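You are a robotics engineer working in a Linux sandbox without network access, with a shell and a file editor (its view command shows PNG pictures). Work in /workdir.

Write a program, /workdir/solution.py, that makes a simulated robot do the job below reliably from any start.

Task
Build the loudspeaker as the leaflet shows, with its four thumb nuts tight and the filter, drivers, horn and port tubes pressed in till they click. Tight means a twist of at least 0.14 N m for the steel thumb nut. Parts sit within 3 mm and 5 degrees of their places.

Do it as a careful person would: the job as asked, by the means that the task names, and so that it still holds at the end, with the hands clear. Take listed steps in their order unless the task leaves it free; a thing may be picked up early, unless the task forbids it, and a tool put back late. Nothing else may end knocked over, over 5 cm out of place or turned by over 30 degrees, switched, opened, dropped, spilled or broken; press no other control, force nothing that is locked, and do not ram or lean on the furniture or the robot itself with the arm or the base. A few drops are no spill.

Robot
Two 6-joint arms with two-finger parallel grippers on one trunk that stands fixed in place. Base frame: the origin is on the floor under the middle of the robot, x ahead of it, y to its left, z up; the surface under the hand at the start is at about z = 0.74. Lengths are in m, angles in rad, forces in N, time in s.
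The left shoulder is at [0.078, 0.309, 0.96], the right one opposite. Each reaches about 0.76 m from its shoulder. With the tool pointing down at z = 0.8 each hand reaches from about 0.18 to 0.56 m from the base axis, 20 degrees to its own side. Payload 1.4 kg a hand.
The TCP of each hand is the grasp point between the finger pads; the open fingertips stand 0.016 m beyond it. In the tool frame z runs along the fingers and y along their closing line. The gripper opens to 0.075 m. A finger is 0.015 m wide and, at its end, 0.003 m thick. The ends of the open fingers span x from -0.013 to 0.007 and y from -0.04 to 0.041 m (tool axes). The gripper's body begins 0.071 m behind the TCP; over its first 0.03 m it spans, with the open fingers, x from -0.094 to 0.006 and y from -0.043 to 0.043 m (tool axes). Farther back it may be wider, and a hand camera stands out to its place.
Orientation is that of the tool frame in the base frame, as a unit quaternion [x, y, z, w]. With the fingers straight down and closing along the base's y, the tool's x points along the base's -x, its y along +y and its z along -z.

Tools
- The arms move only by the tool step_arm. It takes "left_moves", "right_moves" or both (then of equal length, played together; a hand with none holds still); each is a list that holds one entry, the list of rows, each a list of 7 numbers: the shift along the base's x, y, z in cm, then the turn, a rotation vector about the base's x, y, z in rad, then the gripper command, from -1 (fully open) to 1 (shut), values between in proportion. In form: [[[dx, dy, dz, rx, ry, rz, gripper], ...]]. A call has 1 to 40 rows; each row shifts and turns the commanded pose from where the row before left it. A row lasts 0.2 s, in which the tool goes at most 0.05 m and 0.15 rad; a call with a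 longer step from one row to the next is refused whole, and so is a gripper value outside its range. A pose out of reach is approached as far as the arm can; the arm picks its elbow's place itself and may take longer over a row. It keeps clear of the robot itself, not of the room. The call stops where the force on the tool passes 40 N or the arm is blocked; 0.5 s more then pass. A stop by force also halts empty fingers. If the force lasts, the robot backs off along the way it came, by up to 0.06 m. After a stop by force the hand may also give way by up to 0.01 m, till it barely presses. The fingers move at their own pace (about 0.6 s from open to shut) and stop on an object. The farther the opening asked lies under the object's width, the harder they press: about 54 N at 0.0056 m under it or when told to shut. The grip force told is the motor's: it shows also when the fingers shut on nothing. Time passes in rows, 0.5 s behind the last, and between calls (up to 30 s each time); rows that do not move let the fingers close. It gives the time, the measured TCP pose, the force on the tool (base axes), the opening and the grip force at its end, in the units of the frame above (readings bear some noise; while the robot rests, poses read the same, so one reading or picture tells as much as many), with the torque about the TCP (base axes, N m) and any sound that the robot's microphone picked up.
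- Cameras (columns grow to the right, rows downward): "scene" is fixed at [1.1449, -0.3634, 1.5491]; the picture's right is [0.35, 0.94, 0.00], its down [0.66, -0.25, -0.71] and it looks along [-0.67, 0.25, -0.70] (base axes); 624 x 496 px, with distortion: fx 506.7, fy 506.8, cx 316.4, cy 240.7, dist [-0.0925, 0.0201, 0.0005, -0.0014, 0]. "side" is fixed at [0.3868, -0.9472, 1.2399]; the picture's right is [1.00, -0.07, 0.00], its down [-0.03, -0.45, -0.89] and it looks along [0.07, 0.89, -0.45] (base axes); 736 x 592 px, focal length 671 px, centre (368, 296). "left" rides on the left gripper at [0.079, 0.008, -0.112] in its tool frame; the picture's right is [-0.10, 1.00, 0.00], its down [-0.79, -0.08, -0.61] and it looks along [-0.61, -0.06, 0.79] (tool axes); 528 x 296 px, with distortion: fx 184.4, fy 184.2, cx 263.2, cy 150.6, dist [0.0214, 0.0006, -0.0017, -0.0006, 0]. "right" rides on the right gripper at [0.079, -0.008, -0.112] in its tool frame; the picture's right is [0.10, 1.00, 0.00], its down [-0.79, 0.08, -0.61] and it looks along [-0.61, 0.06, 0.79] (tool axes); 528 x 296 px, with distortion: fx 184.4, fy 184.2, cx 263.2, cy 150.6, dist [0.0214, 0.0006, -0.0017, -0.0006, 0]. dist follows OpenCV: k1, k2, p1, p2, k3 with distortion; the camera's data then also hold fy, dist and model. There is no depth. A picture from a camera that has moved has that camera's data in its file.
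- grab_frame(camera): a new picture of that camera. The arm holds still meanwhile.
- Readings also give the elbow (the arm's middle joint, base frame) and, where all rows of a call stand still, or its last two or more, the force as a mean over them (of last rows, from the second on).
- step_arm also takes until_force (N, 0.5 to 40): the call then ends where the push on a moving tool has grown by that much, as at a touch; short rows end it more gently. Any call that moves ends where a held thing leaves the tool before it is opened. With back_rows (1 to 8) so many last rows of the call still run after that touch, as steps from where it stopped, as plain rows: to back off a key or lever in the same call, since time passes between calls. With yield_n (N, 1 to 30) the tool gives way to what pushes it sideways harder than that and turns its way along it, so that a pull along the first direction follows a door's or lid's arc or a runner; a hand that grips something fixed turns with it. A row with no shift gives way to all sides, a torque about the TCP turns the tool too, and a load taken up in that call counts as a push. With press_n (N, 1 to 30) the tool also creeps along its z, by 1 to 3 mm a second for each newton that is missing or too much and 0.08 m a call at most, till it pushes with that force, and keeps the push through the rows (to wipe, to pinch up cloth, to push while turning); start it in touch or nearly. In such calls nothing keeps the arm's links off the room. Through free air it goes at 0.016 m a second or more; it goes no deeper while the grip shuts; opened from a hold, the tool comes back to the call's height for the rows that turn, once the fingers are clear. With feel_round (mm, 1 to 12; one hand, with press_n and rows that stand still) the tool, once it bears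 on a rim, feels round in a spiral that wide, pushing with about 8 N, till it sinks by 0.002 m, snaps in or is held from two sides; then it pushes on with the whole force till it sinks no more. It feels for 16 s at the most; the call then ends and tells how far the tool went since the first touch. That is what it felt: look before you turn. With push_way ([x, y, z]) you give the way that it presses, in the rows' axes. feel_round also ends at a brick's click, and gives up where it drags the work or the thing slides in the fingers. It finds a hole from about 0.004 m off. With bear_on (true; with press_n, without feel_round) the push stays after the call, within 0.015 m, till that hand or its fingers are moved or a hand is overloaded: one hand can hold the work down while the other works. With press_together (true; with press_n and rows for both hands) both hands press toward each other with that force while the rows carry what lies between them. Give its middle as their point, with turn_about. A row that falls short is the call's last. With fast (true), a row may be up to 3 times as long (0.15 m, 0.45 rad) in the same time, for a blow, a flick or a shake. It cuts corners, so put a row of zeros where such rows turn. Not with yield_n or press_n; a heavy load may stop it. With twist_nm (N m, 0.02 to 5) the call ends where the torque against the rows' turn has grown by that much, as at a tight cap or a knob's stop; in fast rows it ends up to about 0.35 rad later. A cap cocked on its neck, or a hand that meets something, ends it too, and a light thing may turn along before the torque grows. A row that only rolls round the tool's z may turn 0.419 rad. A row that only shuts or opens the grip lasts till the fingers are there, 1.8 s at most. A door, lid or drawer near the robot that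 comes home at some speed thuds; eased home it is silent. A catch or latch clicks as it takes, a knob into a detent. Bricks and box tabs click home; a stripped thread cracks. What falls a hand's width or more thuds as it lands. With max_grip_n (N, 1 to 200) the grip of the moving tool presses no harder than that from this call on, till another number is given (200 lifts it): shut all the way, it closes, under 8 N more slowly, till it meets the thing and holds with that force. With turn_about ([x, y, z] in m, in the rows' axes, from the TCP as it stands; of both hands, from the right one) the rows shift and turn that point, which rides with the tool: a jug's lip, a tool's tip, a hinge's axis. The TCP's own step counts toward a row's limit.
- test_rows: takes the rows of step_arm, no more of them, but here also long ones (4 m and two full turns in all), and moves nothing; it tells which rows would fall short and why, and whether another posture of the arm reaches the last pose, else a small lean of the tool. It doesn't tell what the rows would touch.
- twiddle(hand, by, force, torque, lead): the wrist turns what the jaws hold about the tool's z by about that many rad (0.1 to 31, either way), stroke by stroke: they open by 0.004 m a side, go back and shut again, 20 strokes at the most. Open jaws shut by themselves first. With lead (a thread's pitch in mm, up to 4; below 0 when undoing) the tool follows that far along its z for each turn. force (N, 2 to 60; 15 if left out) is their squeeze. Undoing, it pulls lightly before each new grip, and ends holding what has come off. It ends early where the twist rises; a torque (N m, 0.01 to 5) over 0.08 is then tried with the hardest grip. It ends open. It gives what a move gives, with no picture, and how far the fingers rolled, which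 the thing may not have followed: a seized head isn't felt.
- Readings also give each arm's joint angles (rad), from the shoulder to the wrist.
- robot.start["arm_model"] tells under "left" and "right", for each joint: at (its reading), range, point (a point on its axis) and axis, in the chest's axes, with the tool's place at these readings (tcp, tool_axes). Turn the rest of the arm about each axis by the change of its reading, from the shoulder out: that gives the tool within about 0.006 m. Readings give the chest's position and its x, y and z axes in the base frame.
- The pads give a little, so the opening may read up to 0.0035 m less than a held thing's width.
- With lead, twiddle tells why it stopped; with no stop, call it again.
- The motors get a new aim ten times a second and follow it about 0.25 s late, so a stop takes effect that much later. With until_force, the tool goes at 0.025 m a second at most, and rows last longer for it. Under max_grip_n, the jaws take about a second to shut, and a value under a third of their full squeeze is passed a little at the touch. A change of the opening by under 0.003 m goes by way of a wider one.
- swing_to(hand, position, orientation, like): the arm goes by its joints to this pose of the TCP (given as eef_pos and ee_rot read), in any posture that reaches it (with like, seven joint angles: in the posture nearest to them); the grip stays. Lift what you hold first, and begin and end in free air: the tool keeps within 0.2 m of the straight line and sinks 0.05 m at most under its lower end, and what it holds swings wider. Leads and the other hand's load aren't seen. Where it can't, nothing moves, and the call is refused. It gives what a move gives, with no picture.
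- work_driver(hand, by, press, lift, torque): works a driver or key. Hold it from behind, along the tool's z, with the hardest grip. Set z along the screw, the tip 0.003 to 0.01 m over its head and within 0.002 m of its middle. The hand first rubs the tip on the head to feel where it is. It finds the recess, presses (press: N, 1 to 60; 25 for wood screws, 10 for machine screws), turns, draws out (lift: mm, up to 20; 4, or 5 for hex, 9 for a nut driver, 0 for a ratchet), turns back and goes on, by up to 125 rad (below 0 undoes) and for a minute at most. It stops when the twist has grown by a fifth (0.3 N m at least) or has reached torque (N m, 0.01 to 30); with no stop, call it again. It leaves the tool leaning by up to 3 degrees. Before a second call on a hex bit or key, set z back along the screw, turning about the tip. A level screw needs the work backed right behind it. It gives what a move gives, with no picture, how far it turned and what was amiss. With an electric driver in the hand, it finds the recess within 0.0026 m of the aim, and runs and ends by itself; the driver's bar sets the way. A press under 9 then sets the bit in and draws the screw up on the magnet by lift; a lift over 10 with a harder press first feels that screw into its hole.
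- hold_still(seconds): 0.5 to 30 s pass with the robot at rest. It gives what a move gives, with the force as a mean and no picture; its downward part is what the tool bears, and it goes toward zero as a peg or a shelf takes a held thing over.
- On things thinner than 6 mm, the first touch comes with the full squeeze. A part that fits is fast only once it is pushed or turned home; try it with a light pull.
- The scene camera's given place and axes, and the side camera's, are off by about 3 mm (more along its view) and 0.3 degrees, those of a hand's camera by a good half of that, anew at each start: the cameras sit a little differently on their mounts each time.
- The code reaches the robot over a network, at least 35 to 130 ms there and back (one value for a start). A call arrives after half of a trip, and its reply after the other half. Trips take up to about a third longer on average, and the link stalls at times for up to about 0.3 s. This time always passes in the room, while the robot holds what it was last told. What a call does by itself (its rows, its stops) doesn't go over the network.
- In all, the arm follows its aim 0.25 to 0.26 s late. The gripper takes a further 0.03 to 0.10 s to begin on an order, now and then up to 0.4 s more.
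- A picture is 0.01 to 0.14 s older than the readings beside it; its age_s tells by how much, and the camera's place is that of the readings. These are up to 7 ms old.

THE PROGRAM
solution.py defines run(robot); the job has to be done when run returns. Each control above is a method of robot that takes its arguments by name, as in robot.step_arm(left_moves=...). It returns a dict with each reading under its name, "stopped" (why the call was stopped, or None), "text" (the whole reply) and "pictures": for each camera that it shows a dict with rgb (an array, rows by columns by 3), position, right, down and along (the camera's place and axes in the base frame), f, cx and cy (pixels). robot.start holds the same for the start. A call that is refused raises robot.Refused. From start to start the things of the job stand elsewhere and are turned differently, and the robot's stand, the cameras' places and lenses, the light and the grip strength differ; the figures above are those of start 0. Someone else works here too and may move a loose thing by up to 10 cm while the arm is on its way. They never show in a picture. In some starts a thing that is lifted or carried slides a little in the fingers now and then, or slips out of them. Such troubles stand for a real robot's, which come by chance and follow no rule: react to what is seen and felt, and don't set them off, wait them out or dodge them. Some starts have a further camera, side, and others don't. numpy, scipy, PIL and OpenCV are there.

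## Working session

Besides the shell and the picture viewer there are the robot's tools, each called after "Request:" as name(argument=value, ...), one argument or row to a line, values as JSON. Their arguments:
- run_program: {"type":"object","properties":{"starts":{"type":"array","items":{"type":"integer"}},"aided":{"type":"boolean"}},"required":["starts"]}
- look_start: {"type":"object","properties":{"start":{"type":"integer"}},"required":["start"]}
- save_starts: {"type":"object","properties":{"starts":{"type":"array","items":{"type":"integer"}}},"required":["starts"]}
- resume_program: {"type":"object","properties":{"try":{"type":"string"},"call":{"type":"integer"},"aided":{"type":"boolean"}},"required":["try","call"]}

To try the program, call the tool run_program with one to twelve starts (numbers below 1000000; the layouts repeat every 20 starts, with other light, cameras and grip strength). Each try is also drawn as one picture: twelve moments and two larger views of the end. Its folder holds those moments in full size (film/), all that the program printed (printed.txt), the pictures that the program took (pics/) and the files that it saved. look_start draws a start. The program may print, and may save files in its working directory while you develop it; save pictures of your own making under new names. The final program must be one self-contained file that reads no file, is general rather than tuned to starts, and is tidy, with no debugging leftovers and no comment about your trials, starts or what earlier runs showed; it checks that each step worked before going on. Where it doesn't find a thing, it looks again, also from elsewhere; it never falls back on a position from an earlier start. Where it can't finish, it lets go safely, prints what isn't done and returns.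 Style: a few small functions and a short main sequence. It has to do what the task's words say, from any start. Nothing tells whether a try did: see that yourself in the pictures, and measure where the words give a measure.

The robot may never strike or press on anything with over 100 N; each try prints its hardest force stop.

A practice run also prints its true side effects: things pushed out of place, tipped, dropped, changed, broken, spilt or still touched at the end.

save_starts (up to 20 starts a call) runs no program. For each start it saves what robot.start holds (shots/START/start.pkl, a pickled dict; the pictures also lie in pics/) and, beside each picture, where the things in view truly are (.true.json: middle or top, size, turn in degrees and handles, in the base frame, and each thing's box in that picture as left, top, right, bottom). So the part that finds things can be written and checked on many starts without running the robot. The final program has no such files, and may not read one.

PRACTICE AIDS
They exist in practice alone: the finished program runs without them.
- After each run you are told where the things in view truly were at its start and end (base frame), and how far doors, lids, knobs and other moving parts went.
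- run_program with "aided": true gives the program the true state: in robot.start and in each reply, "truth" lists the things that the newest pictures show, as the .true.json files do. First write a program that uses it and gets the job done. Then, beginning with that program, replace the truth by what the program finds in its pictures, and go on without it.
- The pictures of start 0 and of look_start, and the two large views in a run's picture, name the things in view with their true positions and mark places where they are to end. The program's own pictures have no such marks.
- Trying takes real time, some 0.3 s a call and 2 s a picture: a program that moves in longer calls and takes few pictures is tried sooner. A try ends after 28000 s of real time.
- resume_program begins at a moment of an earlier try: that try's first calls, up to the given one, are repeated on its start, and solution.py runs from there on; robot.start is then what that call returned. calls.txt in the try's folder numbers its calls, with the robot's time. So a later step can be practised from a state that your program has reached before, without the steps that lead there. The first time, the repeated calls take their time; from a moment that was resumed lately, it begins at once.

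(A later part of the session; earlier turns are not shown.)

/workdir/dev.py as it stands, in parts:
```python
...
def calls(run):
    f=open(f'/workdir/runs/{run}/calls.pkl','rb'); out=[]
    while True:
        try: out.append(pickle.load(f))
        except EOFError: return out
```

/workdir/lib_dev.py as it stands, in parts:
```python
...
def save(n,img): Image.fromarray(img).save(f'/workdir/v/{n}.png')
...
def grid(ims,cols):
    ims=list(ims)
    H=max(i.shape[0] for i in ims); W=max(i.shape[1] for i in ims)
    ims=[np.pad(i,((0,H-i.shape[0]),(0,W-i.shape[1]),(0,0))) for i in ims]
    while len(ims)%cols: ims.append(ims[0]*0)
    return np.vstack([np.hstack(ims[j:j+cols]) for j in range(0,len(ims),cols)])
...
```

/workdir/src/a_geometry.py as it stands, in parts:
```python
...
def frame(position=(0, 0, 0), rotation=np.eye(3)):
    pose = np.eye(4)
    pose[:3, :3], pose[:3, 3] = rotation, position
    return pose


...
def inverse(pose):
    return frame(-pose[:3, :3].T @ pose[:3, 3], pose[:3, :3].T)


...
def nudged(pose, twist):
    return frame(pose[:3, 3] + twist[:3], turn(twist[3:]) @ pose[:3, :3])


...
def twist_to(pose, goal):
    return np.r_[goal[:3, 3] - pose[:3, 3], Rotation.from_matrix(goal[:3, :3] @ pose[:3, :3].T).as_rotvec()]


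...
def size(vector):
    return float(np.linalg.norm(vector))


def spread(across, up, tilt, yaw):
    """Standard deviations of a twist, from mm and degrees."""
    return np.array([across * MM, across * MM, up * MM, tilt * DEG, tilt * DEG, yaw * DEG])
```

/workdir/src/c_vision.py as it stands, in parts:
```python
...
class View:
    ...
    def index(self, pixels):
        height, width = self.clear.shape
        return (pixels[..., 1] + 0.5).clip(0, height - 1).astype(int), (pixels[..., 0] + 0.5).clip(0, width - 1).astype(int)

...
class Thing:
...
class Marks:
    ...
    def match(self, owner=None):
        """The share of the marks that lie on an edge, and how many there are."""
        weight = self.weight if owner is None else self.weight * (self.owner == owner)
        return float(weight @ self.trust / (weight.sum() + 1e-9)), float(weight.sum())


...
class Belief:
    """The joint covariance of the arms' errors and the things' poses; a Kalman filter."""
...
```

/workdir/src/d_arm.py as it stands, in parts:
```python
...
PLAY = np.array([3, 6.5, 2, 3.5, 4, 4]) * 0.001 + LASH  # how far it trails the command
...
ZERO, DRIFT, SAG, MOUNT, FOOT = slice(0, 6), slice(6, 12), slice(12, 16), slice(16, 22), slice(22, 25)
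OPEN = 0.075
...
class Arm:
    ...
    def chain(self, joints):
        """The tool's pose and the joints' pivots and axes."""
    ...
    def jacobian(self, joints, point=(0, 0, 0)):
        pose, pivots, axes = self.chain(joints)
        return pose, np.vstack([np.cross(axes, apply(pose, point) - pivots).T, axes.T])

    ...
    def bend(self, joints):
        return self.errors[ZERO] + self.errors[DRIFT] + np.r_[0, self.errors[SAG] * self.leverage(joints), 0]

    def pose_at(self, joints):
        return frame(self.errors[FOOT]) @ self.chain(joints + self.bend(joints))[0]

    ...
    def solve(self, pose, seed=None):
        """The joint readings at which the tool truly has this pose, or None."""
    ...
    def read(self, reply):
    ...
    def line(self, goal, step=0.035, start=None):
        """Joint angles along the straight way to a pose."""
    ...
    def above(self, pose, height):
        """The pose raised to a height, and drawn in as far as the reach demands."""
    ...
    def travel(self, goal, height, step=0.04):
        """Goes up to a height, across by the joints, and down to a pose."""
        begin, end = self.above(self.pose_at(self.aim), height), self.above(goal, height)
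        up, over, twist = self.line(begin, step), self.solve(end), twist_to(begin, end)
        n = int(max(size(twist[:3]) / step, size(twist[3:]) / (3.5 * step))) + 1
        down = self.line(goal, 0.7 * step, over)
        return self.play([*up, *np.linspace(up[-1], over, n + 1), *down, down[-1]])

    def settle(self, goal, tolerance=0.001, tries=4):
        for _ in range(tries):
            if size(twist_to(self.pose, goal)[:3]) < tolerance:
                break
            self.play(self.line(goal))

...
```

```bash
cd /workdir && cat src/d_arm.py src/e_bench.py
```

```text
# ---------------------------------------------------------------- the arms

JOINTS = [0, 1, 3, 4, 5, 6]
LASH = np.array([1.5, 0.7, 0, 0.5, 1.5, 0.5]) * 0.001   # how far each link trails its motor
PLAY = np.array([3, 6.5, 2, 3.5, 4, 4]) * 0.001 + LASH  # how far it trails the command
WANDER = np.array([2, 2.5, 2.5, 4, 4, 3]) * 0.001    # backlash that changes from posture to posture
ZERO, DRIFT, SAG, MOUNT, FOOT = slice(0, 6), slice(6, 12), slice(12, 16), slice(16, 22), slice(22, 25)
OPEN = 0.075
TIP = np.array([0.0045, 0, 0.0155])                  # between the lowest corners of the pads


def grip_pose(tip, yaw, lean, roll=0.0):
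    """The tool's pose with its tip there, leaning toward the direction yaw and rolled to the right of it."""
    rotation = turn((0, 0, yaw)) @ turn((-roll, 0, 0)) @ turn((0, -lean, 0)) @ np.diag([-1.0, 1, -1])
    return frame(np.array(tip) - rotation @ TIP, rotation)


class Arm:
    """One arm, moved by true poses: its readings are corrected by the errors that its camera has shown."""

    def __init__(self, robot, side, belief):
        self.robot, self.side, self.belief = robot, side, belief
        model, chest = robot.start['arm_model'][side], np.array(robot.start['chest position'])
        self.at, self.limits = np.array(model['at'])[JOINTS], np.array(model['range'])[JOINTS]
        self.pivots, axes = np.array(model['point'])[JOINTS] + chest, np.array(model['axis'])[JOINTS]
        self.axes = axes / np.linalg.norm(axes, axis=1, keepdims=True)
        self.rest = frame(chest + model['tcp'], Rotation.from_matrix(np.array(model['tool_axes']).T).as_matrix())
        self.errors = np.zeros(25)
        self.errors[SAG] = 0.03, 0, 0.09, 0.015
        belief.reset(self, np.r_[[0.03] * 6, WANDER, [0.04] * 4, spread(2, 2, 0.25, 0.25), 0.001, 0.001, 0.003])
        self.joints, self.slack, self.opening, self.held = self.at, np.zeros(6), OPEN, None
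        self.read(robot.start)
        self.aim = self.joints
        self.mount = inverse(self.chain(self.joints)[0]) @ View(robot.start['pictures'][side]).pose

    def shift(self, step):
        self.errors += step

    def chain(self, joints):
        """The tool's pose and the joints' pivots and axes."""
        pose, pivots, axes = np.eye(4), [], []
        for pivot, axis, angle in zip(self.pivots, self.axes, joints - self.at):
            pivots.append(apply(pose, pivot))
            axes.append(pose[:3, :3] @ axis)
            rotation = turn(axis * angle)
            pose = pose @ frame(pivot - rotation @ pivot, rotation)
        return pose @ self.rest, np.array(pivots), np.array(axes)

    def jacobian(self, joints, point=(0, 0, 0)):
        pose, pivots, axes = self.chain(joints)
        return pose, np.vstack([np.cross(axes, apply(pose, point) - pivots).T, axes.T])

    def leverage(self, joints):
        """The lever that the hand's weight has on the joints that sag."""
        return -self.jacobian(joints, (-0.04, 0, -0.13))[1][2, 1:5]

    def bend(self, joints):
        return self.errors[ZERO] + self.errors[DRIFT] + np.r_[0, self.errors[SAG] * self.leverage(joints), 0]

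    def pose_at(self, joints):
        return frame(self.errors[FOOT]) @ self.chain(joints + self.bend(joints))[0]

    @property
    def pose(self):
        return self.pose_at(self.joints)

    @property
    def camera(self):
        """The camera's pose in the tool's frame."""
        return nudged(self.mount, self.errors[MOUNT])

    def solve(self, pose, seed=None):
        """The joint readings at which the tool truly has this pose, or None."""
        goal, joints = frame(-self.errors[FOOT]) @ pose, np.array([0, 0.8, 1, 1, 1.57, 0]) if seed is None else seed
        for _ in range(40):
            now, jacobian = self.jacobian(joints)
            error = twist_to(now, goal)
            if np.abs(error).max() < 2e-5:
                joints = joints - self.bend(joints)
                return joints if self.margin(joints) > 0 else None
            step = np.linalg.solve(jacobian.T @ jacobian + 1e-5 * np.eye(6), jacobian.T @ error)
            joints = joints + step * min(1, 0.4 / np.abs(step).max())
            joints[2] = max(joints[2], 0.15)
        return None

    def margin(self, joints):
        """How far the joints are from their stops, and the elbow from being straight."""
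        return min((joints - self.limits[:, 0]).min() - 0.03, (self.limits[:, 1] - joints).min() - 0.03, (joints[2] - 0.3) / 3)

    def ease(self, poses):
        """The least margin over some poses; below zero if one is out of reach."""
        least, joints = np.inf, None
        for pose in poses:
            joints = self.solve(pose, joints)
            if joints is None:
                return -1
            least = min(least, self.margin(joints))
        return least

    def bearing(self, point):
        way = np.asarray(point)[:2] - self.pivots[0, :2]
        return np.arctan2(way[1], way[0])

    def read(self, reply):
        def reading(name):
            return np.array(reply[f'{self.side}_{name}'])

        joints = reading('joint angles')[JOINTS]
        pose, jacobian = self.jacobian(joints)
        told = frame(reading('eef_pos'), Rotation.from_quat(reading('ee_rot')).as_matrix())
        weight = np.repeat([1 / 0.0004 ** 2, 1 / 0.0013 ** 2], 3)
        joints = joints + np.linalg.solve(jacobian.T * weight @ jacobian + np.eye(6) / 0.0008 ** 2, jacobian.T * weight @ twist_to(pose, told))
        joints = joints - LASH * self.slack / PLAY
        keep = np.exp(-size(joints - self.joints) / 0.5 - 0.03)
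        self.errors[DRIFT] *= keep
        self.belief.fade(self.belief.slots[self][DRIFT], keep, WANDER * np.sqrt(1 - keep ** 2))
        self.joints, self.width, self.force, self.moment = joints, float(reading('gripper_width')), reading('contact_force'), reading('moment')

    def rows(self, path):
        """Rows for step_arm that lead through these joint angles, allowing for the joints' friction."""
        rows, pose = [], self.chain(self.aim + self.slack)[0]
        for joints in path:
            self.slack, self.aim = (self.slack + 4 * (joints - self.aim)).clip(-PLAY, PLAY), joints
            goal = self.chain(joints + self.slack)[0]
            twist, pose = twist_to(pose, goal), goal
            n = int(max(size(twist[:3]) / 0.049, size(twist[3:]) / 0.148)) + 1
            rows += [[*(twist[:3] * 100 / n), *(twist[3:] / n), 1 - 2 * self.opening / OPEN]] * n
        return [[float(value) for value in row] for row in rows]

    def play(self, path, free=True, **options):
        """Runs through joint angles. In free air, what the arm falls short by is made up for from then on."""
        rows = self.rows(path)
        for start in range(0, len(rows), 40):
            reply = self.robot.step_arm(**{f'{self.side}_moves': [rows[start:start + 40]]}, **options)
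            self.read(reply)
            if reply['stopped'] or 'press_n' in options:
                self.aim, self.slack = self.joints, np.zeros(6)
                return reply
        if free:
            self.aim = self.aim + 0.7 * (self.joints - self.aim)
        return reply

    def line(self, goal, step=0.035, start=None):
        """Joint angles along the straight way to a pose."""
        joints = self.aim if start is None else start
        begin, path = self.pose_at(joints), []
        twist = twist_to(begin, goal)
        n = int(max(size(twist[:3]) / step, size(twist[3:]) / (3.5 * step))) + 1
        for i in range(1, n + 1):
            joints = self.solve(nudged(begin, twist * i / n), joints)
            if joints is None:
                raise Trouble(f'the {self.side} arm cannot reach there')
            path.append(joints)
        return path

    def move(self, goal, step=0.035, **options):
        path = self.line(goal, step)
        return self.play(path + path[-1:], **options)

    def above(self, pose, height):
        """The pose raised to a height, and drawn in as far as the reach demands."""
        pose, bearing = raised(pose, max(height - pose[2, 3], 0)), self.bearing(pose[:3, 3])
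        for inward in np.arange(0, 0.1, 0.006):
            nearer = frame((-inward * np.cos(bearing), -inward * np.sin(bearing), 0)) @ pose
            if self.ease([nearer]) > 0.02:
                return nearer
        raise Trouble(f'the {self.side} arm cannot reach there')

    def travel(self, goal, height, step=0.04):
        """Goes up to a height, across by the joints, and down to a pose."""
        begin, end = self.above(self.pose_at(self.aim), height), self.above(goal, height)
        up, over, twist = self.line(begin, step), self.solve(end), twist_to(begin, end)
        n = int(max(size(twist[:3]) / step, size(twist[3:]) / (3.5 * step))) + 1
        down = self.line(goal, 0.7 * step, over)
        return self.play([*up, *np.linspace(up[-1], over, n + 1), *down, down[-1]])

    def settle(self, goal, tolerance=0.001, tries=4):
        for _ in range(tries):
            if size(twist_to(self.pose, goal)[:3]) < tolerance:
                break
            self.play(self.line(goal))

    def grip(self, opening, rows=1, **options):
        self.opening = opening
        return self.play([self.aim] * rows, free=False, **options)

    def finger_outlines(self):
        mirror = 1 if self.side == 'right' else -1
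        return [np.array([(x, mirror * k * (y + self.width / 2 / MM), z) for x, y, z in points]) for k, points in FINGERS.items()]

    def snap(self):
        """A picture from the hand's camera, with the hand itself masked."""
        view = View(self.robot.grab_frame(camera=self.side)['pictures'][self.side])
        view.pose = self.pose @ self.camera
        for outline in self.finger_outlines():
            inner = outline[0] * (0, 1, 0)
            view.cover(view.project(np.vstack([outline, inner + (7, 0, -70), inner + (-70, 0, -60)]) * MM, self.camera))
            view.cover(view.project(np.vstack([outline[2:], inner + (7, 0, -70), outline[1] * (0, 1, 1) + (7, 0, 0)]) * MM, self.camera))
        view.clear[203:, 100:430] = 0
        return view

    def camera_link(self):
        """How the camera's twist follows from the arm's errors."""
        pose, jacobian = self.jacobian(self.joints + self.bend(self.joints), self.camera[:3, 3])
        return np.c_[jacobian, jacobian, jacobian[:, 1:5] * self.leverage(self.joints), np.kron(np.eye(2), pose[:3, :3]), np.eye(6, 3)]

    def find_fingers(self, view):
        """Learns from the fingers' edges how the camera sits on the hand."""
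        shape, kept = Shape(2), (view.pose, view.clear)
        for outline in self.finger_outlines():
            shape.path(list(outline))
        view.pose, view.clear = self.camera, np.ones_like(view.clear)
        link = self.belief.link(self, np.eye(25)[MOUNT], [None])
        doubt = link @ self.belief.cov @ link.T + np.diag(np.r_[spread(0.1, 0.1, 0.01, 0.01), spread(0.6, 0.6, 0.15, 0.15)] ** 2)
        marks = fit(view, [Thing('fingers', np.eye(4), shape)], doubt, (7, 4, 2.5))
        if marks.match()[0] > 0.5:
            self.belief.learn(link, doubt, marks)
        view.pose, view.clear = self.pose @ self.camera, kept[1]
# ---------------------------------------------------------------- what lies on the bench

class Bench:
    """The two arms and the things that stand about."""

    def __init__(self, robot):
        self.belief, self.things = Belief(), []
        self.left, self.right = (Arm(robot, side, self.belief) for side in ('left', 'right'))

    def put(self, thing, deviations):
        if thing not in self.things:
            self.things.append(thing)
        self.belief.reset(thing, deviations)
        return thing

    def named(self, name):
        return [thing for thing in self.things if thing.name == name]

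    def look(self, arm, view=None):
        """Takes a picture and corrects the arm's errors and the things' poses by it."""
        view = view or arm.snap()
        held = [Thing(arm.held.name, arm.pose @ arm.hold)] if arm.held else []
        things = [t for t, seen in zip(self.things, np.bincount(Marks(view, self.things).owner, minlength=len(self.things))) if seen > 3]
        others = held + [t for t in self.things if t not in things]
        view.match = {}
        if not things:
            return view
        link, prior = self.belief.link(arm, arm.camera_link(), things), [view.pose] + [t.pose for t in things]
        noise = np.r_[spread(0.3, 0.3, 0.06, 0.06), np.tile(spread(0.25, 0.25, 0.08, 0.08), len(things))]
        doubt = link @ self.belief.cov @ link.T + np.diag(noise ** 2)
        copies = [Thing(t.name, t.pose, t.shape) for t in things]
        unsure = np.sqrt(np.diag(doubt)[3:6].max())
        if unsure > 0.012:
            view.pose = best_aim(view, things, min(3 * unsure, 0.12), apply(arm.pose, (0, 0, -0.2)))
        marks = fit(view, copies, doubt, (7, 4, 2.5) if unsure > 0.008 else (5, 2.5), others, prior)
        view.match, view.marks = {t: marks.match(i) for i, t in enumerate(things)}, marks
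        if marks.match()[0] > 0.4:
            self.belief.learn(link, doubt, marks)
        return view

    def look_at_held(self, arm, view, slide=1.5, swivel=2.0):
        """Finds how the part sits in the fingers. Between the pads it can only slide and swivel."""
        view_pose, view.pose = view.pose, arm.camera
        part = Thing(arm.held.name, arm.hold)
        loose = np.array([slide * MM, 0.7 * MM, slide * MM, 0.7 * DEG, swivel * DEG, 0.7 * DEG])
        marks = fit(view, [part], np.diag(np.r_[spread(0.01, 0.01, 0.001, 0.001), loose] ** 2), (6, 4, 2.5))
        view.pose, view.held_marks = view_pose, marks
        if marks.match()[0] > 0.4:
            arm.hold = part.pose
        return marks.match()[0]
```

```bash
cd /workdir && cat dev.py exp.py solution.py lib_dev.py
```

```text
"""development harness: loads src/*.py into one namespace, logs calls, checkpoints"""
import glob,os,pickle,sys,time,json,traceback
os.environ.setdefault('OMP_NUM_THREADS','1'); os.environ.setdefault('OPENBLAS_NUM_THREADS','1')
for _f in sorted(glob.glob('/workdir/src/*.py')): exec(compile(open(_f).read(),_f,'exec'))
cv2.setNumThreads(1)
np.set_printoptions(precision=1,suppress=True,linewidth=200)
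from PIL import Image
KIND={'plywood speaker cabinet':'cabinet','plywood brace':'brace','felt pad':'pad','speaker baffle':'baffle','filter module':'filter','steel thumb nut':'nut','cone driver':'driver','treble horn':'horn'}
LOG=[None]
def log(*a):
    if LOG[0] is None: LOG[0]=open('log.txt','a')
    print(*a,file=LOG[0],flush=True)
class Spy:
    def __init__(s,robot,n=0):
        s.r=robot; s.start=robot.start; s.Refused=robot.Refused; s.n=n; s.truth=robot.start.get('truth'); s.f=open('calls.pkl','wb'); s.last=robot.start
        pickle.dump(('start',{},robot.start),s.f)
    def __getstate__(s): return {}
    def __getattr__(s,name):
        if name.startswith('_'): raise AttributeError(name)
        def call(**k):
            try: r=getattr(s.r,name)(**k)
            except s.Refused as e: log('REFUSED',name,e); raise
            s.n+=1; pickle.dump((name,k,dict(r)),s.f); s.f.flush()
            if r.get('truth'): s.truth=r['truth']
            if 'clock' in r:
                s.last=r
                extra=[l for l in r['text'].split('\n') if l.split(':')[0] not in r or not any(l.startswith(p) for p in ('left','right','clock','chest'))]
                extra=[l for l in extra if l.strip() and not l.startswith('truth')]
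                opt={a:b for a,b in k.items() if 'moves' not in a}
                if extra or r['stopped']: log(f'  #{s.n} t={r["clock"]} {name} {opt} stopped={r["stopped"]} |',' | '.join(extra)[:600])
            return r
        return call
def truth_things(T):
    out=[Thing(KIND[t['name']],flat(*t['centre'][:2],t['foot_top_z'][0],(t['yaw']+90)*DEG)) for t in T if t['name'] in KIND]
    g=lambda n:[t for t in out if t.name==n]
    h=g('horn')[0].pose; f=g('filter')[0].pose
    out+=[Thing('left tray',h@flat(-.1,0,-.008)),Thing('right tray',f@flat(.02,.059,-.008))]+[Thing('port',h@flat(0,y,0)) for y in (.07,-.07)]
    return out
def from_truth(b,T):
    for t in truth_things(T): b.put(t,spread(2 if 'tray' in t.name else .6,.2,.05,.5))
def overlay(view,k=3):
    im=cv2.resize(view.image.clip(0,255).astype(np.uint8),None,fx=k,fy=k,interpolation=cv2.INTER_CUBIC)
    for name,good in (('marks',(0,255,0)),('held_marks',(0,255,255))):
        m=getattr(view,name,None)
        if m is None: continue
        for p,t in zip(m.pixels,m.trust): cv2.circle(im,tuple(int(v) for v in ((p+.5)*k-.5)*16),14,good if t>.5 else (255,0,0),-1,cv2.LINE_AA,4)
    return im[::-1,::-1]
def show(spy,view,name=''):
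    os.makedirs('ov',exist_ok=True); Image.fromarray(overlay(view,2)).save(f'ov/{spy.n:04d}{name}.jpg',quality=90)
def checkpoint(spy,state,name):
    pickle.dump((spy.n,state),open(f'ck_{name}.pkl','wb')); log(f'== checkpoint {name} at call {spy.n} t={spy.last.get("clock")}')
def restore(robot,path):
    n,b=pickle.load(open(path,'rb')); spy=Spy(robot,n); b.left.robot=b.right.robot=spy; return spy,b
def mm(t): t=np.asarray(t); return np.r_[t[:3]*1000,t[3:]/DEG]
def calls(run):
    f=open(f'/workdir/runs/{run}/calls.pkl','rb'); out=[]
    while True:
        try: out.append(pickle.load(f))
        except EOFError: return out
from dev import *
def look(b,a,tag=''):
    v=b.look(a); s=''
    if a.held: old=a.hold; m=b.look_at_held(a,v); s=f'held {m:.2f} {mm(twist_to(old,a.hold))}'
    log(f'#{a.robot.n} look {tag}', ('%.2f %.0f'%v.marks.match(), mm(v.marks.moved[:6])) if v.match else '',s); show(a.robot,v,tag); return v
def rel(a,goal,tag=''):
    log(f'#{a.robot.n} {tag} err',mm(twist_to(goal,a.pose)),'w %.1f'%(a.width*1e3),'F',a.force,'M',a.moment*10)
def survey(b,a):
    k=1 if a.side=='left' else -1
    for p,y,l in (((.42,.2*k,.93),-k*25,10),((.45,.33*k,.9),k*10,15)):
        a.travel(grip_pose(p,y*DEG,l*DEG),.93); v=a.snap(); a.find_fingers(v); b.look(a,v); log('survey',v.marks.match(),mm(v.marks.moved[:6]))
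def pick(b,a,t,G,opening,hover=.035,height=.88,lift=.04,**kw):
    a.opening=opening
    a.travel(a.above(t.pose@G,(t.pose@G)[2,3]+hover),height); look(b,a,'hover')
    a.move(raised(t.pose@G,.0),.012); look(b,a,'at'); rel(a,t.pose@G,'arrive'); a.settle(t.pose@G); rel(a,t.pose@G,'settled')
    before=inverse(a.pose)@t.pose; a.grip(0,**kw); rel(a,t.pose@G,'shut')
    ideal=inverse(G); a.hold=nudged(ideal,twist_to(ideal,before)*[1,0,1,0,1,0]); a.held=t; b.things.remove(t)
    if lift: a.move(a.above(a.pose,a.pose[2,3]+lift),.012); look(b,a,'lifted'); log('hold vs ideal',mm(twist_to(ideal,a.hold)),a.width)
def line_up(b,a,goal,n=2):
    for i in range(n):
        look(b,a,'line'); rel(a,goal()@inverse(a.hold),'seen'); a.settle(goal()@inverse(a.hold),.0008); rel(a,goal()@inverse(a.hold),'settled')
def begin(robot,arms=('right',)):
    spy=Spy(robot); b=Bench(spy); from_truth(b,robot.start['truth'])
    for h in arms: survey(b,getattr(b,h))
    return spy,b
def true(spy,name): log('TRUE',[(t['centre'],t['yaw'],t['tilt']) for t in spy.truth if KIND.get(t['name'])==name])
def release(b,a,opening,up=.05):
    t=a.held; t.pose=a.pose@a.hold; a.grip(opening); a.held=None; b.put(t,spread(2,2,2,2)); a.move(a.above(a.pose,a.pose[2,3]+up),.015)
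import sys,os; sys.path.insert(0,'/workdir')
from exp import *
def filt(spy,b):
    a=b.right; t=b.named('filter')[0]; cab=b.named('cabinet')[0]; G=grip_pose((-.002,0,.010),0,26*DEG)
    pick(b,a,t,G,.06)
    at=lambda h: cab.pose@flat(0,0,.012+h)
    a.travel(at(.075)@inverse(a.hold),.88); look(b,a)
    a.move(at(.02)@inverse(a.hold),.015); line_up(b,a,lambda:at(.02),1)
    a.move(at(.009)@inverse(a.hold),.005); line_up(b,a,lambda:at(.009),1)
    checkpoint(spy,b,'over')
    for h in (.006,.003,0,-.003,-.006,-.009,-.012):
        a.play(a.line(at(h)@inverse(a.hold))*2,free=False); rel(a,at(0)@inverse(a.hold),f'down {h}')
    look(b,a,'down'); rel(a,at(0)@inverse(a.hold)); true(spy,'filter')
    a.play([a.aim]*10,press_n=20,push_way=[0,0,-1],feel_round=4); rel(a,at(0)@inverse(a.hold),'felt')
    look(b,a,'felt'); rel(a,at(0)@inverse(a.hold)); true(spy,'filter')
    a.play([a.aim]*2,free=False); rel(a,at(0)@inverse(a.hold),'still')
    release(b,a,.044,.08); look(b,a,'done'); log(mm(twist_to(at(0),t.pose))); true(spy,'filter'); true(spy,'cabinet')
def brace(spy,b,force):
    a=b.right; cab=b.named('cabinet')[0]
    for t,y in zip(sorted(b.named('brace'),key=lambda t:t.pose[0,3]),(.032,-.032)):
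        for roll in range(0,40,2):
            G=grip_pose((0,.0,.054),-90*DEG,22*DEG,-roll*DEG)
            if a.ease([t.pose@G,raised(t.pose@G,.015)])>.04: break
        log('roll',roll)
        pick(b,a,t,G,.03,lift=0,max_grip_n=force)
        P=a.pose_at(a.aim)
        for h in (.004,.008,.012,.016,.022):
            a.play(a.line(a.above(P,P[2,3]+h))*2,free=False); rel(a,P,f'up {h}'); v=a.snap(); show(spy,v); true(spy,'brace')
        a.move(a.above(P,P[2,3]+.05),.01); a.grip(0,max_grip_n=200); rel(a,P,'lifted'); v=a.snap(); show(spy,v); true(spy,'brace')
        return
def run(robot):
    n=int(os.getcwd().split('start')[-1]); spy,b=begin(robot)
    try:
        if n in (0,1): filt(spy,b)
        if n==2: brace(spy,b,10)
        if n==3: brace(spy,b,200)
    except Exception: log(traceback.format_exc())
import pickle, json, numpy as np, cv2
from PIL import Image
def load(i): return pickle.load(open(f'/workdir/shots/{i}/start.pkl','rb'))
def truth(i):
    out=[]
    import glob
    for f in sorted(glob.glob(f'/workdir/shots/{i}/pics/*.true.json')):
        for t in json.load(open(f))['things']:
            if not any(o['name']==t['name'] and o['centre']==t['centre'] for o in out): out.append(t)
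    return out
def up(img,k): return cv2.resize(img,None,fx=k,fy=k,interpolation=cv2.INTER_CUBIC)
def save(n,img): Image.fromarray(img).save(f'/workdir/v/{n}.png')
def pics(run):
    L=pickle.load(open(f'/workdir/runs/{run}/log.pkl','rb'))
    return L[0][2],[(k['camera'],r['pictures'][k['camera']],r['state']) for n,k,r in L if n=='grab_frame']
def grid(ims,cols):
    ims=list(ims)
    H=max(i.shape[0] for i in ims); W=max(i.shape[1] for i in ims)
    ims=[np.pad(i,((0,H-i.shape[0]),(0,W-i.shape[1]),(0,0))) for i in ims]
    while len(ims)%cols: ims.append(ims[0]*0)
    return np.vstack([np.hstack(ims[j:j+cols]) for j in range(0,len(ims),cols)])
def lab(im,t):
    im=im.copy(); cv2.putText(im,str(t),(4,16),0,0.55,(255,255,0),1); return im
def Kmat(p): return np.array([[p['f'],0,p['cx']],[0,p.get('fy',p['f']),p['cy']],[0,0,1]])
def undist(p):
    return cv2.undistort(p['rgb'],Kmat(p),np.array(p['dist'],float)) if 'dist' in p else p['rgb']
def ray(p,uv):
    uv=np.atleast_2d(np.array(uv,float))
    n=cv2.undistortPoints(uv[:,None],Kmat(p),np.array(p.get('dist',[0]*5),float))[:,0]
    return n[:,:1]*p['right']+n[:,1:]*p['down']+p['along']
def proj(p,X):
    R=np.array([p['right'],p['down'],p['along']]); c=(np.atleast_2d(X)-p['position'])@R.T
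    x,y=c[:,0]/c[:,2],c[:,1]/c[:,2]; k1,k2,p1,p2,k3=p.get('dist',[0]*5); r=x*x+y*y; g=1+k1*r+k2*r*r
    return np.c_[p['f']*(x*g+2*p1*x*y+p2*(r+2*x*x))+p['cx'],p.get('fy',p['f'])*(y*g+p1*(r+2*y*y)+2*p2*x*y)+p['cy']]
def tri(obs):
    A=np.zeros((3,3)); b=np.zeros(3)
    for p,uv in obs:
        d=ray(p,uv)[0]; d/=np.linalg.norm(d); M=np.eye(3)-np.outer(d,d); A+=M; b+=M@p['position']
    return np.linalg.solve(A,b)
def onz(p,uv,z):
    d=ray(p,uv); return p['position']+d*((z-p['position'][2])/d[:,2:])
```

View /workdir/start0/pics/000_scene.png

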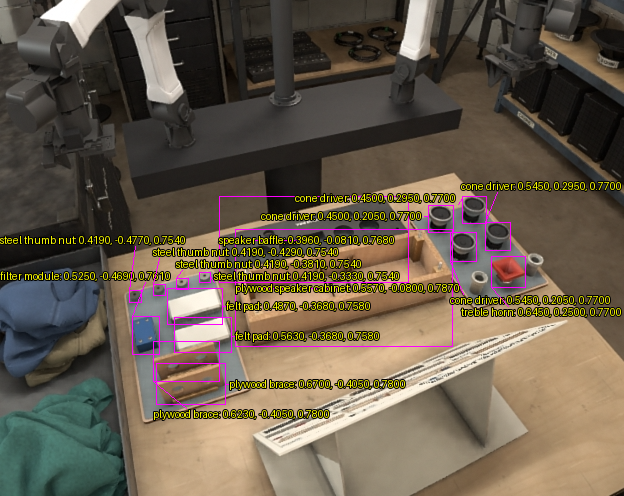

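View /workdir/start0/pics/000_side.png

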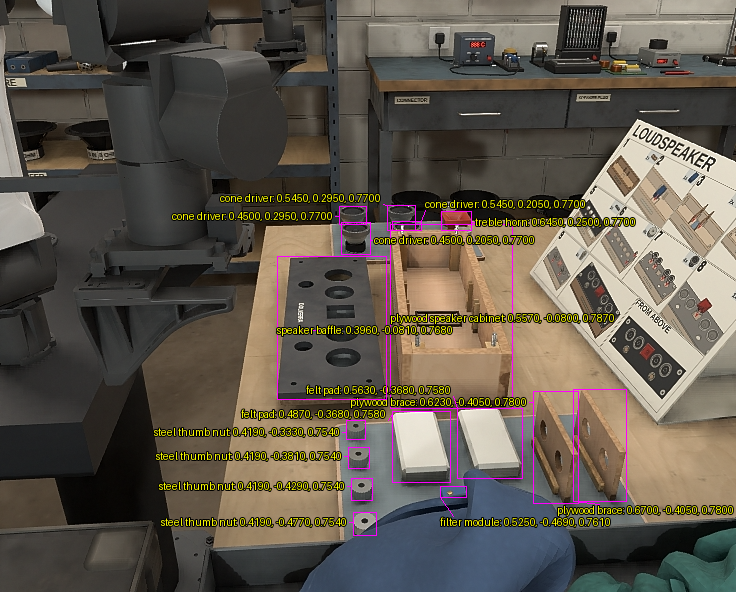

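```bash
cd /workdir && ls runs runs/006_start0 runs/006_start0/ov v && cat runs/006_start0/log.txt | cut -c1-330
```

```text
runs:
002_start0
003_start0
003_start10
003_start15
003_start4
004_start2
004_start5
005_start1
005_start3
006_start0
006_start1
006_start2
006_start3

runs/006_start0:
calls.pkl
calls.txt
ck_over.pkl
film
film.png
log.txt
ov
pics
printed.txt
solution.py

runs/006_start0/ov:
0006hover.jpg
0008at.jpg
0015lifted.jpg
0017.jpg
0019line.jpg
0025line.jpg
0037down.jpg
0039felt.jpg
0043done.jpg

v:
a.png
b.png
c.png
m0.png
m1.png
p2.png
p3.png
p4.png
survey (0.8140640604760973, 1513.8292296838972) [-3.8  4.9  2.8 -0.3 -1.3 -2.1]
survey (0.8134030509043421, 1107.849408287405) [-0.8 -1.  -0.1  0.  -0.1 -0.1]
#6 look hover ('0.80 589', array([-0.6, -0.5, -1.9,  0.1, -0.3, -0.3])) 
#8 look at ('0.74 455', array([ 0.7,  0.3, -0.9, -0.1, -0.1, -0.1])) 
#8 arrive err [ 1.7  0.8 -0.5 -0.   0.1  0.1] w 60.1 F [-0.6 -0.7  0.5] M [0.7 0.7 0. ]
#12 settled err [ 1.3 -1.  -0.2 -0.1 -0.1 -0.1] w 60.1 F [ 0.  -0.1  0.4] M [ 0.3 -0.2  0. ]
#13 shut err [ 1.2 -0.1 -0.7 -0.   0.  -0. ] w 35.4 F [-2.1  1.5  0.7] M [ 0.  -0.5  0.2]
#15 look lifted ('0.79 491', array([-0.5,  0.2,  0.3,  0.1,  0. , -0.1])) held 0.86 [-0.4 -0.3 -0.6  0.   0.4 -0. ]
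hold vs ideal [ 0.7 -0.3 -1.4  0.   0.5 -0. ] 0.0354
#17 look  ('0.81 705', array([-1.6,  0.5,  0.5, -0.1, -0. ,  0.3])) held 0.76 [-0.  -0.3 -0.   0.  -0.3  0.1]
#19 look line ('0.78 455', array([-0.1,  0. , -0.3,  0.1,  0.1, -0. ])) held 0.41 [-1.2  0.  -0.5  0.1  3.4 -0.1]
#19 seen err [ 3.6 -3.2  1.3  0.   3.7 -0.2] w 35.4 F [ 0.4  0.  -0.3] M [-0.3  0.7  0.5]
#23 settled err [-0.6 -0.9 -0.9  0.1 -0.1 -0. ] w 35.4 F [-4.9 -3.6  0.2] M [ 0.5 -0.3  0.6]
#25 look line ('0.78 352', array([ 0.3, -0.3, -0.3,  0. ,  0.1, -0.1])) held 0.37 [0. 0. 0. 0. 0. 0.]
#25 seen err [-0.8 -1.6 -0.5 -0.3  0.2 -0.3] w 35.4 F [-1.5 -0.2 -0.1] M [-0.1  0.5 -0.1]
#29 settled err [ 0.6 -1.1 -1.1  0.3 -0.1 -0.1] w 35.4 F [ 9.   5.1 -2.4] M [-0.4  0.8 -0.5]
== checkpoint over at call 29 t=30.6
#30 down 0.006 err [-0.2  0.2  7.5 -0.1 -0.2 -0.1] w 35.4 F [-1.4 -0.6 -0.2] M [0.1 0.4 0.4]
#31 down 0.003 err [ 0.2  0.3  5.8 -0.1 -0.3  0. ] w 35.4 F [-0.9 -0.9 -0.1] M [ 0.4  0.9 -0.5]
#32 down 0 err [ 0.3  0.4  3.2 -0.  -0.4  0. ] w 35.4 F [-1.3 -0.6  1.8] M [ 0.6  0.8 -0.3]
#33 down -0.003 err [ 0.3  0.4  3.2 -0.1 -0.5  0. ] w 35.4 F [-2.  -1.6  1.2] M [0.7 1.4 0.2]
#34 down -0.006 err [ 0.1  0.8  3.1 -0.1 -0.5  0.1] w 35.4 F [-2.7 -2.5  2.4] M [0.4 1.3 0.3]
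#35 down -0.009 err [ 0.4  0.5  3.1 -0.1 -0.5  0.2] w 35.4 F [-3.3 -2.7  3.9] M [0.  1.2 0.3]
#36 down -0.012 err [ 1.2 -0.2  3.2 -0.  -0.6  0. ] w 35.4 F [3.3 1.2 3.9] M [ 0.1  2.3 -0.1]
#37 look down ('0.76 310', array([-0.1,  0.2,  0.1, -0. , -0.1,  0.1])) held 0.20 [0. 0. 0. 0. 0. 0.]
#37  err [ 1.2  0.1  3.3 -0.1 -0.6  0.1] w 35.4 F [3.3 1.2 3.9] M [ 0.1  2.3 -0.1]
TRUE [([0.556, -0.079, 0.767], -94.0, 4)]
  #38 t=54.5 step_arm {'press_n': 20, 'push_way': [0, 0, -1], 'feel_round': 4} stopped=None | the right tool went since the first touch: [0.001, -0.0003, 0.0021]
#38 felt err [ 0.1  1.9  3.8 -0.3 -6.2 -1.2] w 35.4 F [ 0.7 -1.4  9.4] M [-0.5  3.4  1.4]
#39 look felt ('0.50 350', array([-0.6, -0.1,  1.4, -0.1,  0.1,  0. ])) held 0.25 [0. 0. 0. 0. 0. 0.]
#39  err [-0.3  1.8  4.9 -0.4 -6.2 -1.1] w 35.4 F [ 0.7 -1.4  9.4] M [-0.5  3.4  1.4]
TRUE [([0.559, -0.08, 0.77], -95.0, 10)]
#40 still err [-0.4  2.3  4.8 -0.5 -6.2 -1.1] w 35.4 F [ 0.7 -0.6  9.9] M [-0.7  3.4  1. ]
#43 look done ('0.81 687', array([ 1.1, -0.3, -0.7,  0.1,  0. ,  0. ])) 
[ 1.2  0.4  4.1 -0.  -5.9 -1.7]
TRUE [([0.558, -0.08, 0.768], -95.0, 5)]
TRUE [([0.556, -0.08, 0.787], -94.0, 0)]
```

```bash
cd /workdir && cat > t.py <<'EOF'
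from dev import *
class R: pass
D=[]
for run in ['006_start0','006_start1','006_start2']:
    C=calls(run); r=R(); r.start=C[0][2]
    a=Arm(r,'right',Belief()); cmd=a.chain(a.joints)[0]; q=a.joints
    for n,k,rep in C[1:]:
        if n!='step_arm': continue
        if 'press_n' in k or rep['stopped']: break
        for row in k['right_moves'][0]: cmd=nudged(cmd,np.r_[np.array(row[:3])/100,row[3:6]])
        qm=np.array(rep['right_joint angles'])[JOINTS]; q=qm.copy()
        for i in range(10):
            p,J=a.jacobian(q); q=q+np.linalg.solve(J,twist_to(p,cmd))
        p,J=a.jacobian(qm); tau=J.T@np.r_[rep['right_contact_force'],rep['right_moment']]
        D.append(np.r_[q-qm,tau])
        np.set_printoptions(precision=2)
        if run[-1]!='2' and len(D)%1==0: print(run[-1],np.round((q-qm)*1e3,0),tau)
D=np.array(D)
for j in range(6):
    A=np.c_[D[:,j],np.ones(len(D))]; c=np.linalg.lstsq(A,D[:,6+j],rcond=None)[0]; print(j,c,np.std(A@c-D[:,6+j]),np.std(D[:,6+j]))
EOF
python t.py; cat runs/006_start1/log.txt | cut -c1-250 | tail -22
```

```text
0 [-1.  8. -2. -9. -1.  4.] [ 0.2   0.43  0.79  0.47 -0.08  0.  ]
0 [-3.  7.  0. -2.  3.  2.] [ 0.29 -0.42 -0.19  0.11 -0.11 -0.  ]
0 [-4.  8. -1. -2. -4. -6.] [ 0.18 -0.21  0.28  0.34 -0.03  0.02]
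0 [-1.  4.  8. -8.  3. -7.] [-0.43 -0.09  0.06  0.13  0.1   0.  ]
0 [ -6. -11.   5.  -3.  -5.  -6.] [-0.24 -0.81 -1.37 -0.86  0.08 -0.05]
0 [-7.  0. -8.  8. -4. -3.] [ 0.04  0.24 -0.53 -0.52  0.01 -0.03]
0 [-5.  9. -9.  4.  1. -0.] [ 0.11  0.44  1.83  1.33 -0.09  0.08]
0 [-4.  5. -2. -2.  1. -2.] [-0.05 -0.2  -0.13 -0.04 -0.02  0.01]
0 [-5.  3. -1. -4.  2. -3.] [ 0.36  0.09  0.67  0.5  -0.15  0.05]
0 [ -3. -13.  -8.  -3.  -0.   1.] [-0.23  0.98  0.76  0.25  0.08 -0.  ]
0 [ 1.  4. -6. -1.  4.  3.] [ 0.05  0.07 -0.21 -0.25 -0.05  0.01]
0 [  1.  -5.  12. -17.  -1.   5.] [-0.04  0.17  0.05  0.01  0.   -0.06]
0 [  5. -23.  10. -15.   3.   4.] [ 0.41 -0.12 -2.1  -1.87 -0.21  0.15]
0 [  2. -20.  13. -15.  -5.   2.] [-0.28  0.92  0.58  0.17  0.07 -0.02]
0 [ -2. -21.  13. -14.   3.   3.] [ 0.07  1.05  0.72  0.23 -0.04  0.03]
0 [ -0. -17.   1.  -2.   9.   5.] [-0.64  0.83  1.82  1.33  0.18 -0.19]
0 [  2.  -5.   6. -14.   3.   3.] [ 0.22  0.35  0.55  0.39 -0.08 -0.01]
0 [  2.  -8.   4. -12.   2.  -2.] [-0.51 -0.2  -1.03 -0.88  0.14  0.1 ]
0 [ -1. -10.   4. -13.   6.   3.] [-0.21  0.07  0.48  0.41  0.05 -0.14]
0 [ -3. -12.   9. -12.  -1.   1.] [ 0.57  0.03 -0.31 -0.28 -0.2   0.01]
0 [  0. -13.  -0.  -1.  -0.  -1.] [ 0.49 -0.48 -2.58 -2.15 -0.21  0.26]
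0 [ 3. -1. -7. -3.  2. -4.] [ 0.05  0.4   0.59  0.4  -0.05 -0.06]
0 [ 3.  1. -0. -4.  2. -2.] [-0.29  0.33  0.49  0.35  0.03  0.02]
0 [ 3.  2. -3. -1.  2. -2.] [-0.04 -0.63 -0.02  0.25 -0.03  0.03]
0 [ 2.  8. -1. -9. -0. -1.] [-0.33 -0.08  0.56  0.59  0.02 -0.06]
0 [  0.  13.   2. -17.  -0.  -1.] [-0.6  -0.51  0.55  0.75  0.15 -0.12]
0 [  2.  19.   4. -24.   2.   1.] [-0.57 -1.17  0.31  0.8   0.21 -0.15]
0 [  4.  24.   7. -30.   2.   1.] [-0.14 -2.45 -2.14 -0.89  0.01  0.07]
1 [ -0.  11. -11.   1.  -1.  -3.] [-0.    1.45  2.8   1.74 -0.06  0.09]
1 [ 1.  7.  3. -6.  4.  3.] [ 0.03 -0.12  0.3   0.41  0.01 -0.05]
1 [ -0.   2.   8. -12.  -2.   1.] [ 0.51 -0.44 -0.33 -0.1  -0.15  0.03]
1 [  1.   6.   6. -12.   4.   7.] [ 0.4  -0.91 -0.73 -0.26 -0.15 -0.02]
1 [ 3.  4.  0. -2.  0. -2.] [-0.34 -0.66 -0.43 -0.1   0.09 -0.02]
1 [-0. -2.  1. -2. -7. -3.] [-0.63  1.62  1.57  0.66  0.22 -0.  ]
1 [ 1. -6.  4. -2.  0. -0.] [-0.09 -0.45 -2.28 -1.67  0.11 -0.19]
1 [-1. -6.  4. -1. -1.  2.] [-0.03 -0.11 -0.23 -0.18  0.    0.01]
1 [ -1. -15.  -6.  -2.  -1.  -3.] [-0.13  1.08  0.86  0.3   0.08 -0.02]
1 [  1.  -5.   9. -18.  12.   1.] [-0.   -0.4  -0.44 -0.23 -0.   -0.06]
1 [ -4.  -4.   7. -10.  -5.   1.] [ 0.62 -0.07 -0.21 -0.18 -0.19  0.03]
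1 [  1. -24.  14. -21.   0.  -1.] [ 0.5   0.78 -0.3  -0.64 -0.2   0.12]
1 [  1. -19.   5. -15.   9.   4.] [ 0.02  0.18 -0.53 -0.58 -0.04  0.02]
1 [  1. -11.  -4.  -5.   2.  -2.] [ 0.24  0.24 -0.57 -0.63 -0.15  0.02]
1 [-0. -4. -7. -6.  5. -1.] [-0.17  0.86  0.87  0.45  0.05 -0.02]
1 [  1.  -1.   4. -13.   7.   1.] [ 0.04  0.08 -0.05 -0.08 -0.04 -0.01]
1 [  0. -17.   2. -12.  -4.  -3.] [ 0.04  0.07 -2.08 -1.88 -0.06  0.18]
1 [ -1. -16.  -0.  -6.  -5.  -1.] [ 0.11 -0.02 -1.23 -1.12 -0.06  0.09]
1 [ -1. -11.  -4.  -5.  -5.  -0.] [ 0.2   0.17 -1.03 -0.98 -0.09  0.05]
1 [ 2.  1. -4. -7.  4. -4.] [-0.12  0.7   1.02  0.66  0.07 -0.02]
1 [  1.   1.   1. -18.   7.  -3.] [-0.5  -0.19  0.28  0.36  0.09 -0.03]
1 [  1.   6.   4. -26.   7.  -3.] [-0.41 -0.25  0.63  0.71  0.08 -0.04]
1 [  3.   9.   9. -32.   7.  -1.] [-0.05 -0.53  0.05  0.35 -0.01 -0.03]
1 [  3.  15.  12. -40.   7.  -2.] [-0.22 -1.44 -0.48  0.27  0.11 -0.05]
1 [  2.  20.  14. -46.   7.  -2.] [-0.2  -1.46 -0.07  0.67  0.11 -0.08]
1 [  2.  24.  16. -54.   7.   0.] [ 0.12 -1.39  0.38  1.07  0.01 -0.1 ]
1 [  2.  29.  19. -58.   8.   0.] [ 0.02 -2.4  -0.68  0.54  0.06 -0.1 ]
0 [-15.72  -0.01] 0.3271809384771445 0.32947828504394533
1 [-34.66  -0.09] 0.7283989084506056 0.8617285917026835
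2 [-8.68  0.03] 1.1264222342806844 1.1337747287276867
3 [-8.22 -0.1 ] 0.9697862782465365 0.9773547721993195
4 [ 0.99 -0.01] 0.10820590506146258 0.10829225225501245
5 [-8.32  0.  ] 0.13568394509056336 0.13808851257830088
#28 settled err [-0.2  0.5  1.4  0.4  0.1  0.1] w 35.3 F [-2.3 -1.2 -0.5] M [-0.4  0.  -0.5]
== checkpoint over at call 28 t=29.5
#29 down 0.006 err [-0.9 -0.5  5.5 -0.3  0.2  0.1] w 35.3 F [-1.  -1.5  1. ] M [0.7 1.  0. ]
#30 down 0.003 err [-0.9 -0.3  5.4 -0.3  0.2  0.1] w 35.3 F [-2.6 -2.   1.7] M [ 0.6  1.1 -0.2]
#31 down 0 err [ 0.2 -0.5  5.4 -0.2  0.1  0.2] w 35.3 F [-1.1 -0.6  1.8] M [-0.1  1.9  0. ]
#32 down -0.003 err [ 0.2 -0.6  5.3 -0.2  0.1  0.2] w 35.3 F [-0.9 -0.8  3.7] M [-0.6  2.4 -0.3]
#33 down -0.006 err [ 0.1 -0.3  5.1 -0.2  0.   0.2] w 35.3 F [-2.5 -1.5  4.4] M [-0.7  2.9 -0.3]
#34 down -0.009 err [ 0.1 -0.4  4.5 -0.3  0.1  0.3] w 35.3 F [-4.3 -1.7  4.9] M [-0.7  3.3 -0.1]
#35 down -0.012 err [ 0.8 -0.2  4.4 -0.2 -0.1  0.3] w 35.3 F [-2.3 -1.   6.3] M [-1.   3.8  0. ]
#36 look down ('0.77 326', array([ 0.3, -0.8,  1.5, -0.1,  0. , -0. ])) held 0.43 [ 0.9 -0.1  1.6 -0.1  0.7  0.1]
#36  err [ 1.2 -1.2  3.9 -0.2  0.6  0.2] w 35.3 F [-2.3 -1.   6.3] M [-1.   3.8  0. ]
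TRUE [([0.544, -0.085, 0.771], -90.0, 2)]
  #37 t=53.5 step_arm {'press_n': 20, 'push_way': [0, 0, -1], 'feel_round': 4} stopped=None | the right tool went since the first touch: [0.014, 0.002, -0.0017]
#37 felt err [14.1  4.2  0.8 -0.6 -7.1 -0.8] w 35.3 F [ 1.1 -1.3 10.2] M [0.2 3.9 0.3]
#38 look felt ('0.61 274', array([-0.6, -0.6,  1.5, -0.2, -0.1, -0.1])) held 0.40 [0. 0. 0. 0. 0. 0.]
#38  err [13.7  3.4  2.1 -0.7 -7.1 -0.9] w 35.3 F [ 1.1 -1.3 10.2] M [0.2 3.9 0.3]
TRUE [([0.561, -0.083, 0.77], -91.0, 9)]
#39 still err [13.4  4.   1.6 -0.7 -7.1 -0.9] w 35.3 F [-2.7 -3.1  9.6] M [0.  3.5 0.6]
#42 look done ('0.80 662', array([ 0.1, -1. , -0.8, -0. ,  0.1, -0.1])) 
[16.6  0.7  2.1 -0.5 -7.  -0.6]
TRUE [([0.558, -0.083, 0.768], -89.0, 6)]
TRUE [([0.545, -0.083, 0.787], -90.0, 0)]
```

```bash
cd /workdir
python - <<'EOF'
import re
p='/workdir/src/d_arm.py'; s=open(p).read()
s=s.replace("""ZERO, DRIFT""","""STIFFNESS = np.array([80, 80, 80, 10, 10, 10.0])      # N m per rad
ZERO, DRIFT""",1)
s=s.replace("""self.joints, self.slack, self.opening, self.held = self.at, np.zeros(6), OPEN, None""","""self.joints, self.slack, self.strain, self.opening, self.held = self.at, np.zeros(6), np.zeros(6), OPEN, None""")
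old=s[s.index("    def rows(self, path):"):s.index("    def line(self, goal")]
new='''    def strain_for(self, joints, point, force, torque=(0, 0, 0)):
        """How far beyond its joints the arm is to be commanded to push so at a point of the tool's frame."""
        return self.jacobian(joints + self.bend(joints), point)[1].T @ np.r_[force, torque] / STIFFNESS

    def rows(self, path, strains):
        """Rows for step_arm that lead through these joint angles, allowing for the joints' friction."""
        rows, pose = [], self.chain(self.aim + self.slack + self.strain)[0]
        for joints, strain in zip(path, np.broadcast_to(strains, (len(path), 6))):
            self.slack = (self.slack + 4 * (joints + strain - self.aim - self.strain)).clip(-PLAY, PLAY)
            self.aim, self.strain = joints, strain
            goal = self.chain(joints + self.slack + strain)[0]
            twist, pose = twist_to(pose, goal), goal
            n = int(max(size(twist[:3]) / 0.049, size(twist[3:]) / 0.148)) + 1
            rows += [[*(twist[:3] * 100 / n), *(twist[3:] / n), 1 - 2 * self.opening / OPEN]] * n
        return [[float(value) for value in row] for row in rows]

    def play(self, path, strains=0, free=True, **options):
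        """Runs through joint angles. In free air, what the arm falls short by is made up for from then on."""
        rows = self.rows(path, strains)
        for start in range(0, len(rows), 40):
            reply = self.robot.step_arm(**{f'{self.side}_moves': [rows[start:start + 40]]}, **options)
            self.read(reply)
            if reply['stopped']:
                self.aim, self.slack, self.strain = self.joints, np.zeros(6), np.zeros(6)
                return reply
        if free:
            self.aim = self.aim + 0.7 * (self.joints - self.aim)
        return reply

'''
s=s.replace(old,new)
old=s[s.index("    def travel(self"):s.index("    def settle(self")]
new='''    def travel(self, goal, height, step=0.04):
        """Goes up to a height, across by the joints, and down to a pose."""
        begin, end = self.pose_at(self.aim), self.above(goal, height)
        up = self.line(self.above(begin, height), step) if begin[2, 3] < height - 0.005 else [self.aim]
        over, twist = self.solve(end), twist_to(self.pose_at(up[-1]), end)
        n = int(max(size(twist[:3]) / step, size(twist[3:]) / (3.5 * step))) + 1
        down = self.line(goal, 0.7 * step, over)
        return self.play([*up, *np.linspace(up[-1], over, n + 1), *down, down[-1]])

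'''
s=s.replace(old,new)
open(p,'w').write(s)
p='/workdir/src/e_bench.py'; s=open(p).read()
old=s[s.index("        view_pose, view.pose = view.pose, arm.camera"):s.index("        view.pose, view.held_marks")]
new='''        view_pose, view.pose = view.pose, arm.camera
        part, others = Thing(arm.held.name, arm.hold), [Thing(t.name, inverse(arm.pose) @ t.pose, t.shape) for t in self.things]
        loose = np.array([slide * MM, 0.7 * MM, slide * MM, 0.7 * DEG, swivel * DEG, 0.7 * DEG])
        marks = fit(view, [part], np.diag(np.r_[spread(0.01, 0.01, 0.001, 0.001), loose] ** 2), (6, 4, 2.5), others)
'''
s=s.replace(old,new).replace("if marks.match()[0] > 0.4:\n            arm.hold","if marks.match()[0] > 0.6:\n            arm.hold")
open(p,'w').write(s)
EOF
cat > t.py <<'EOF'
from lib_dev import *
ims=[np.array(Image.open(f'runs/006_start0/ov/{n}.jpg')) for n in ('0017','0019line','0025line','0043done')]
save('a',grid(ims,2))
EOF
python t.py
```

```text
(no output)
```

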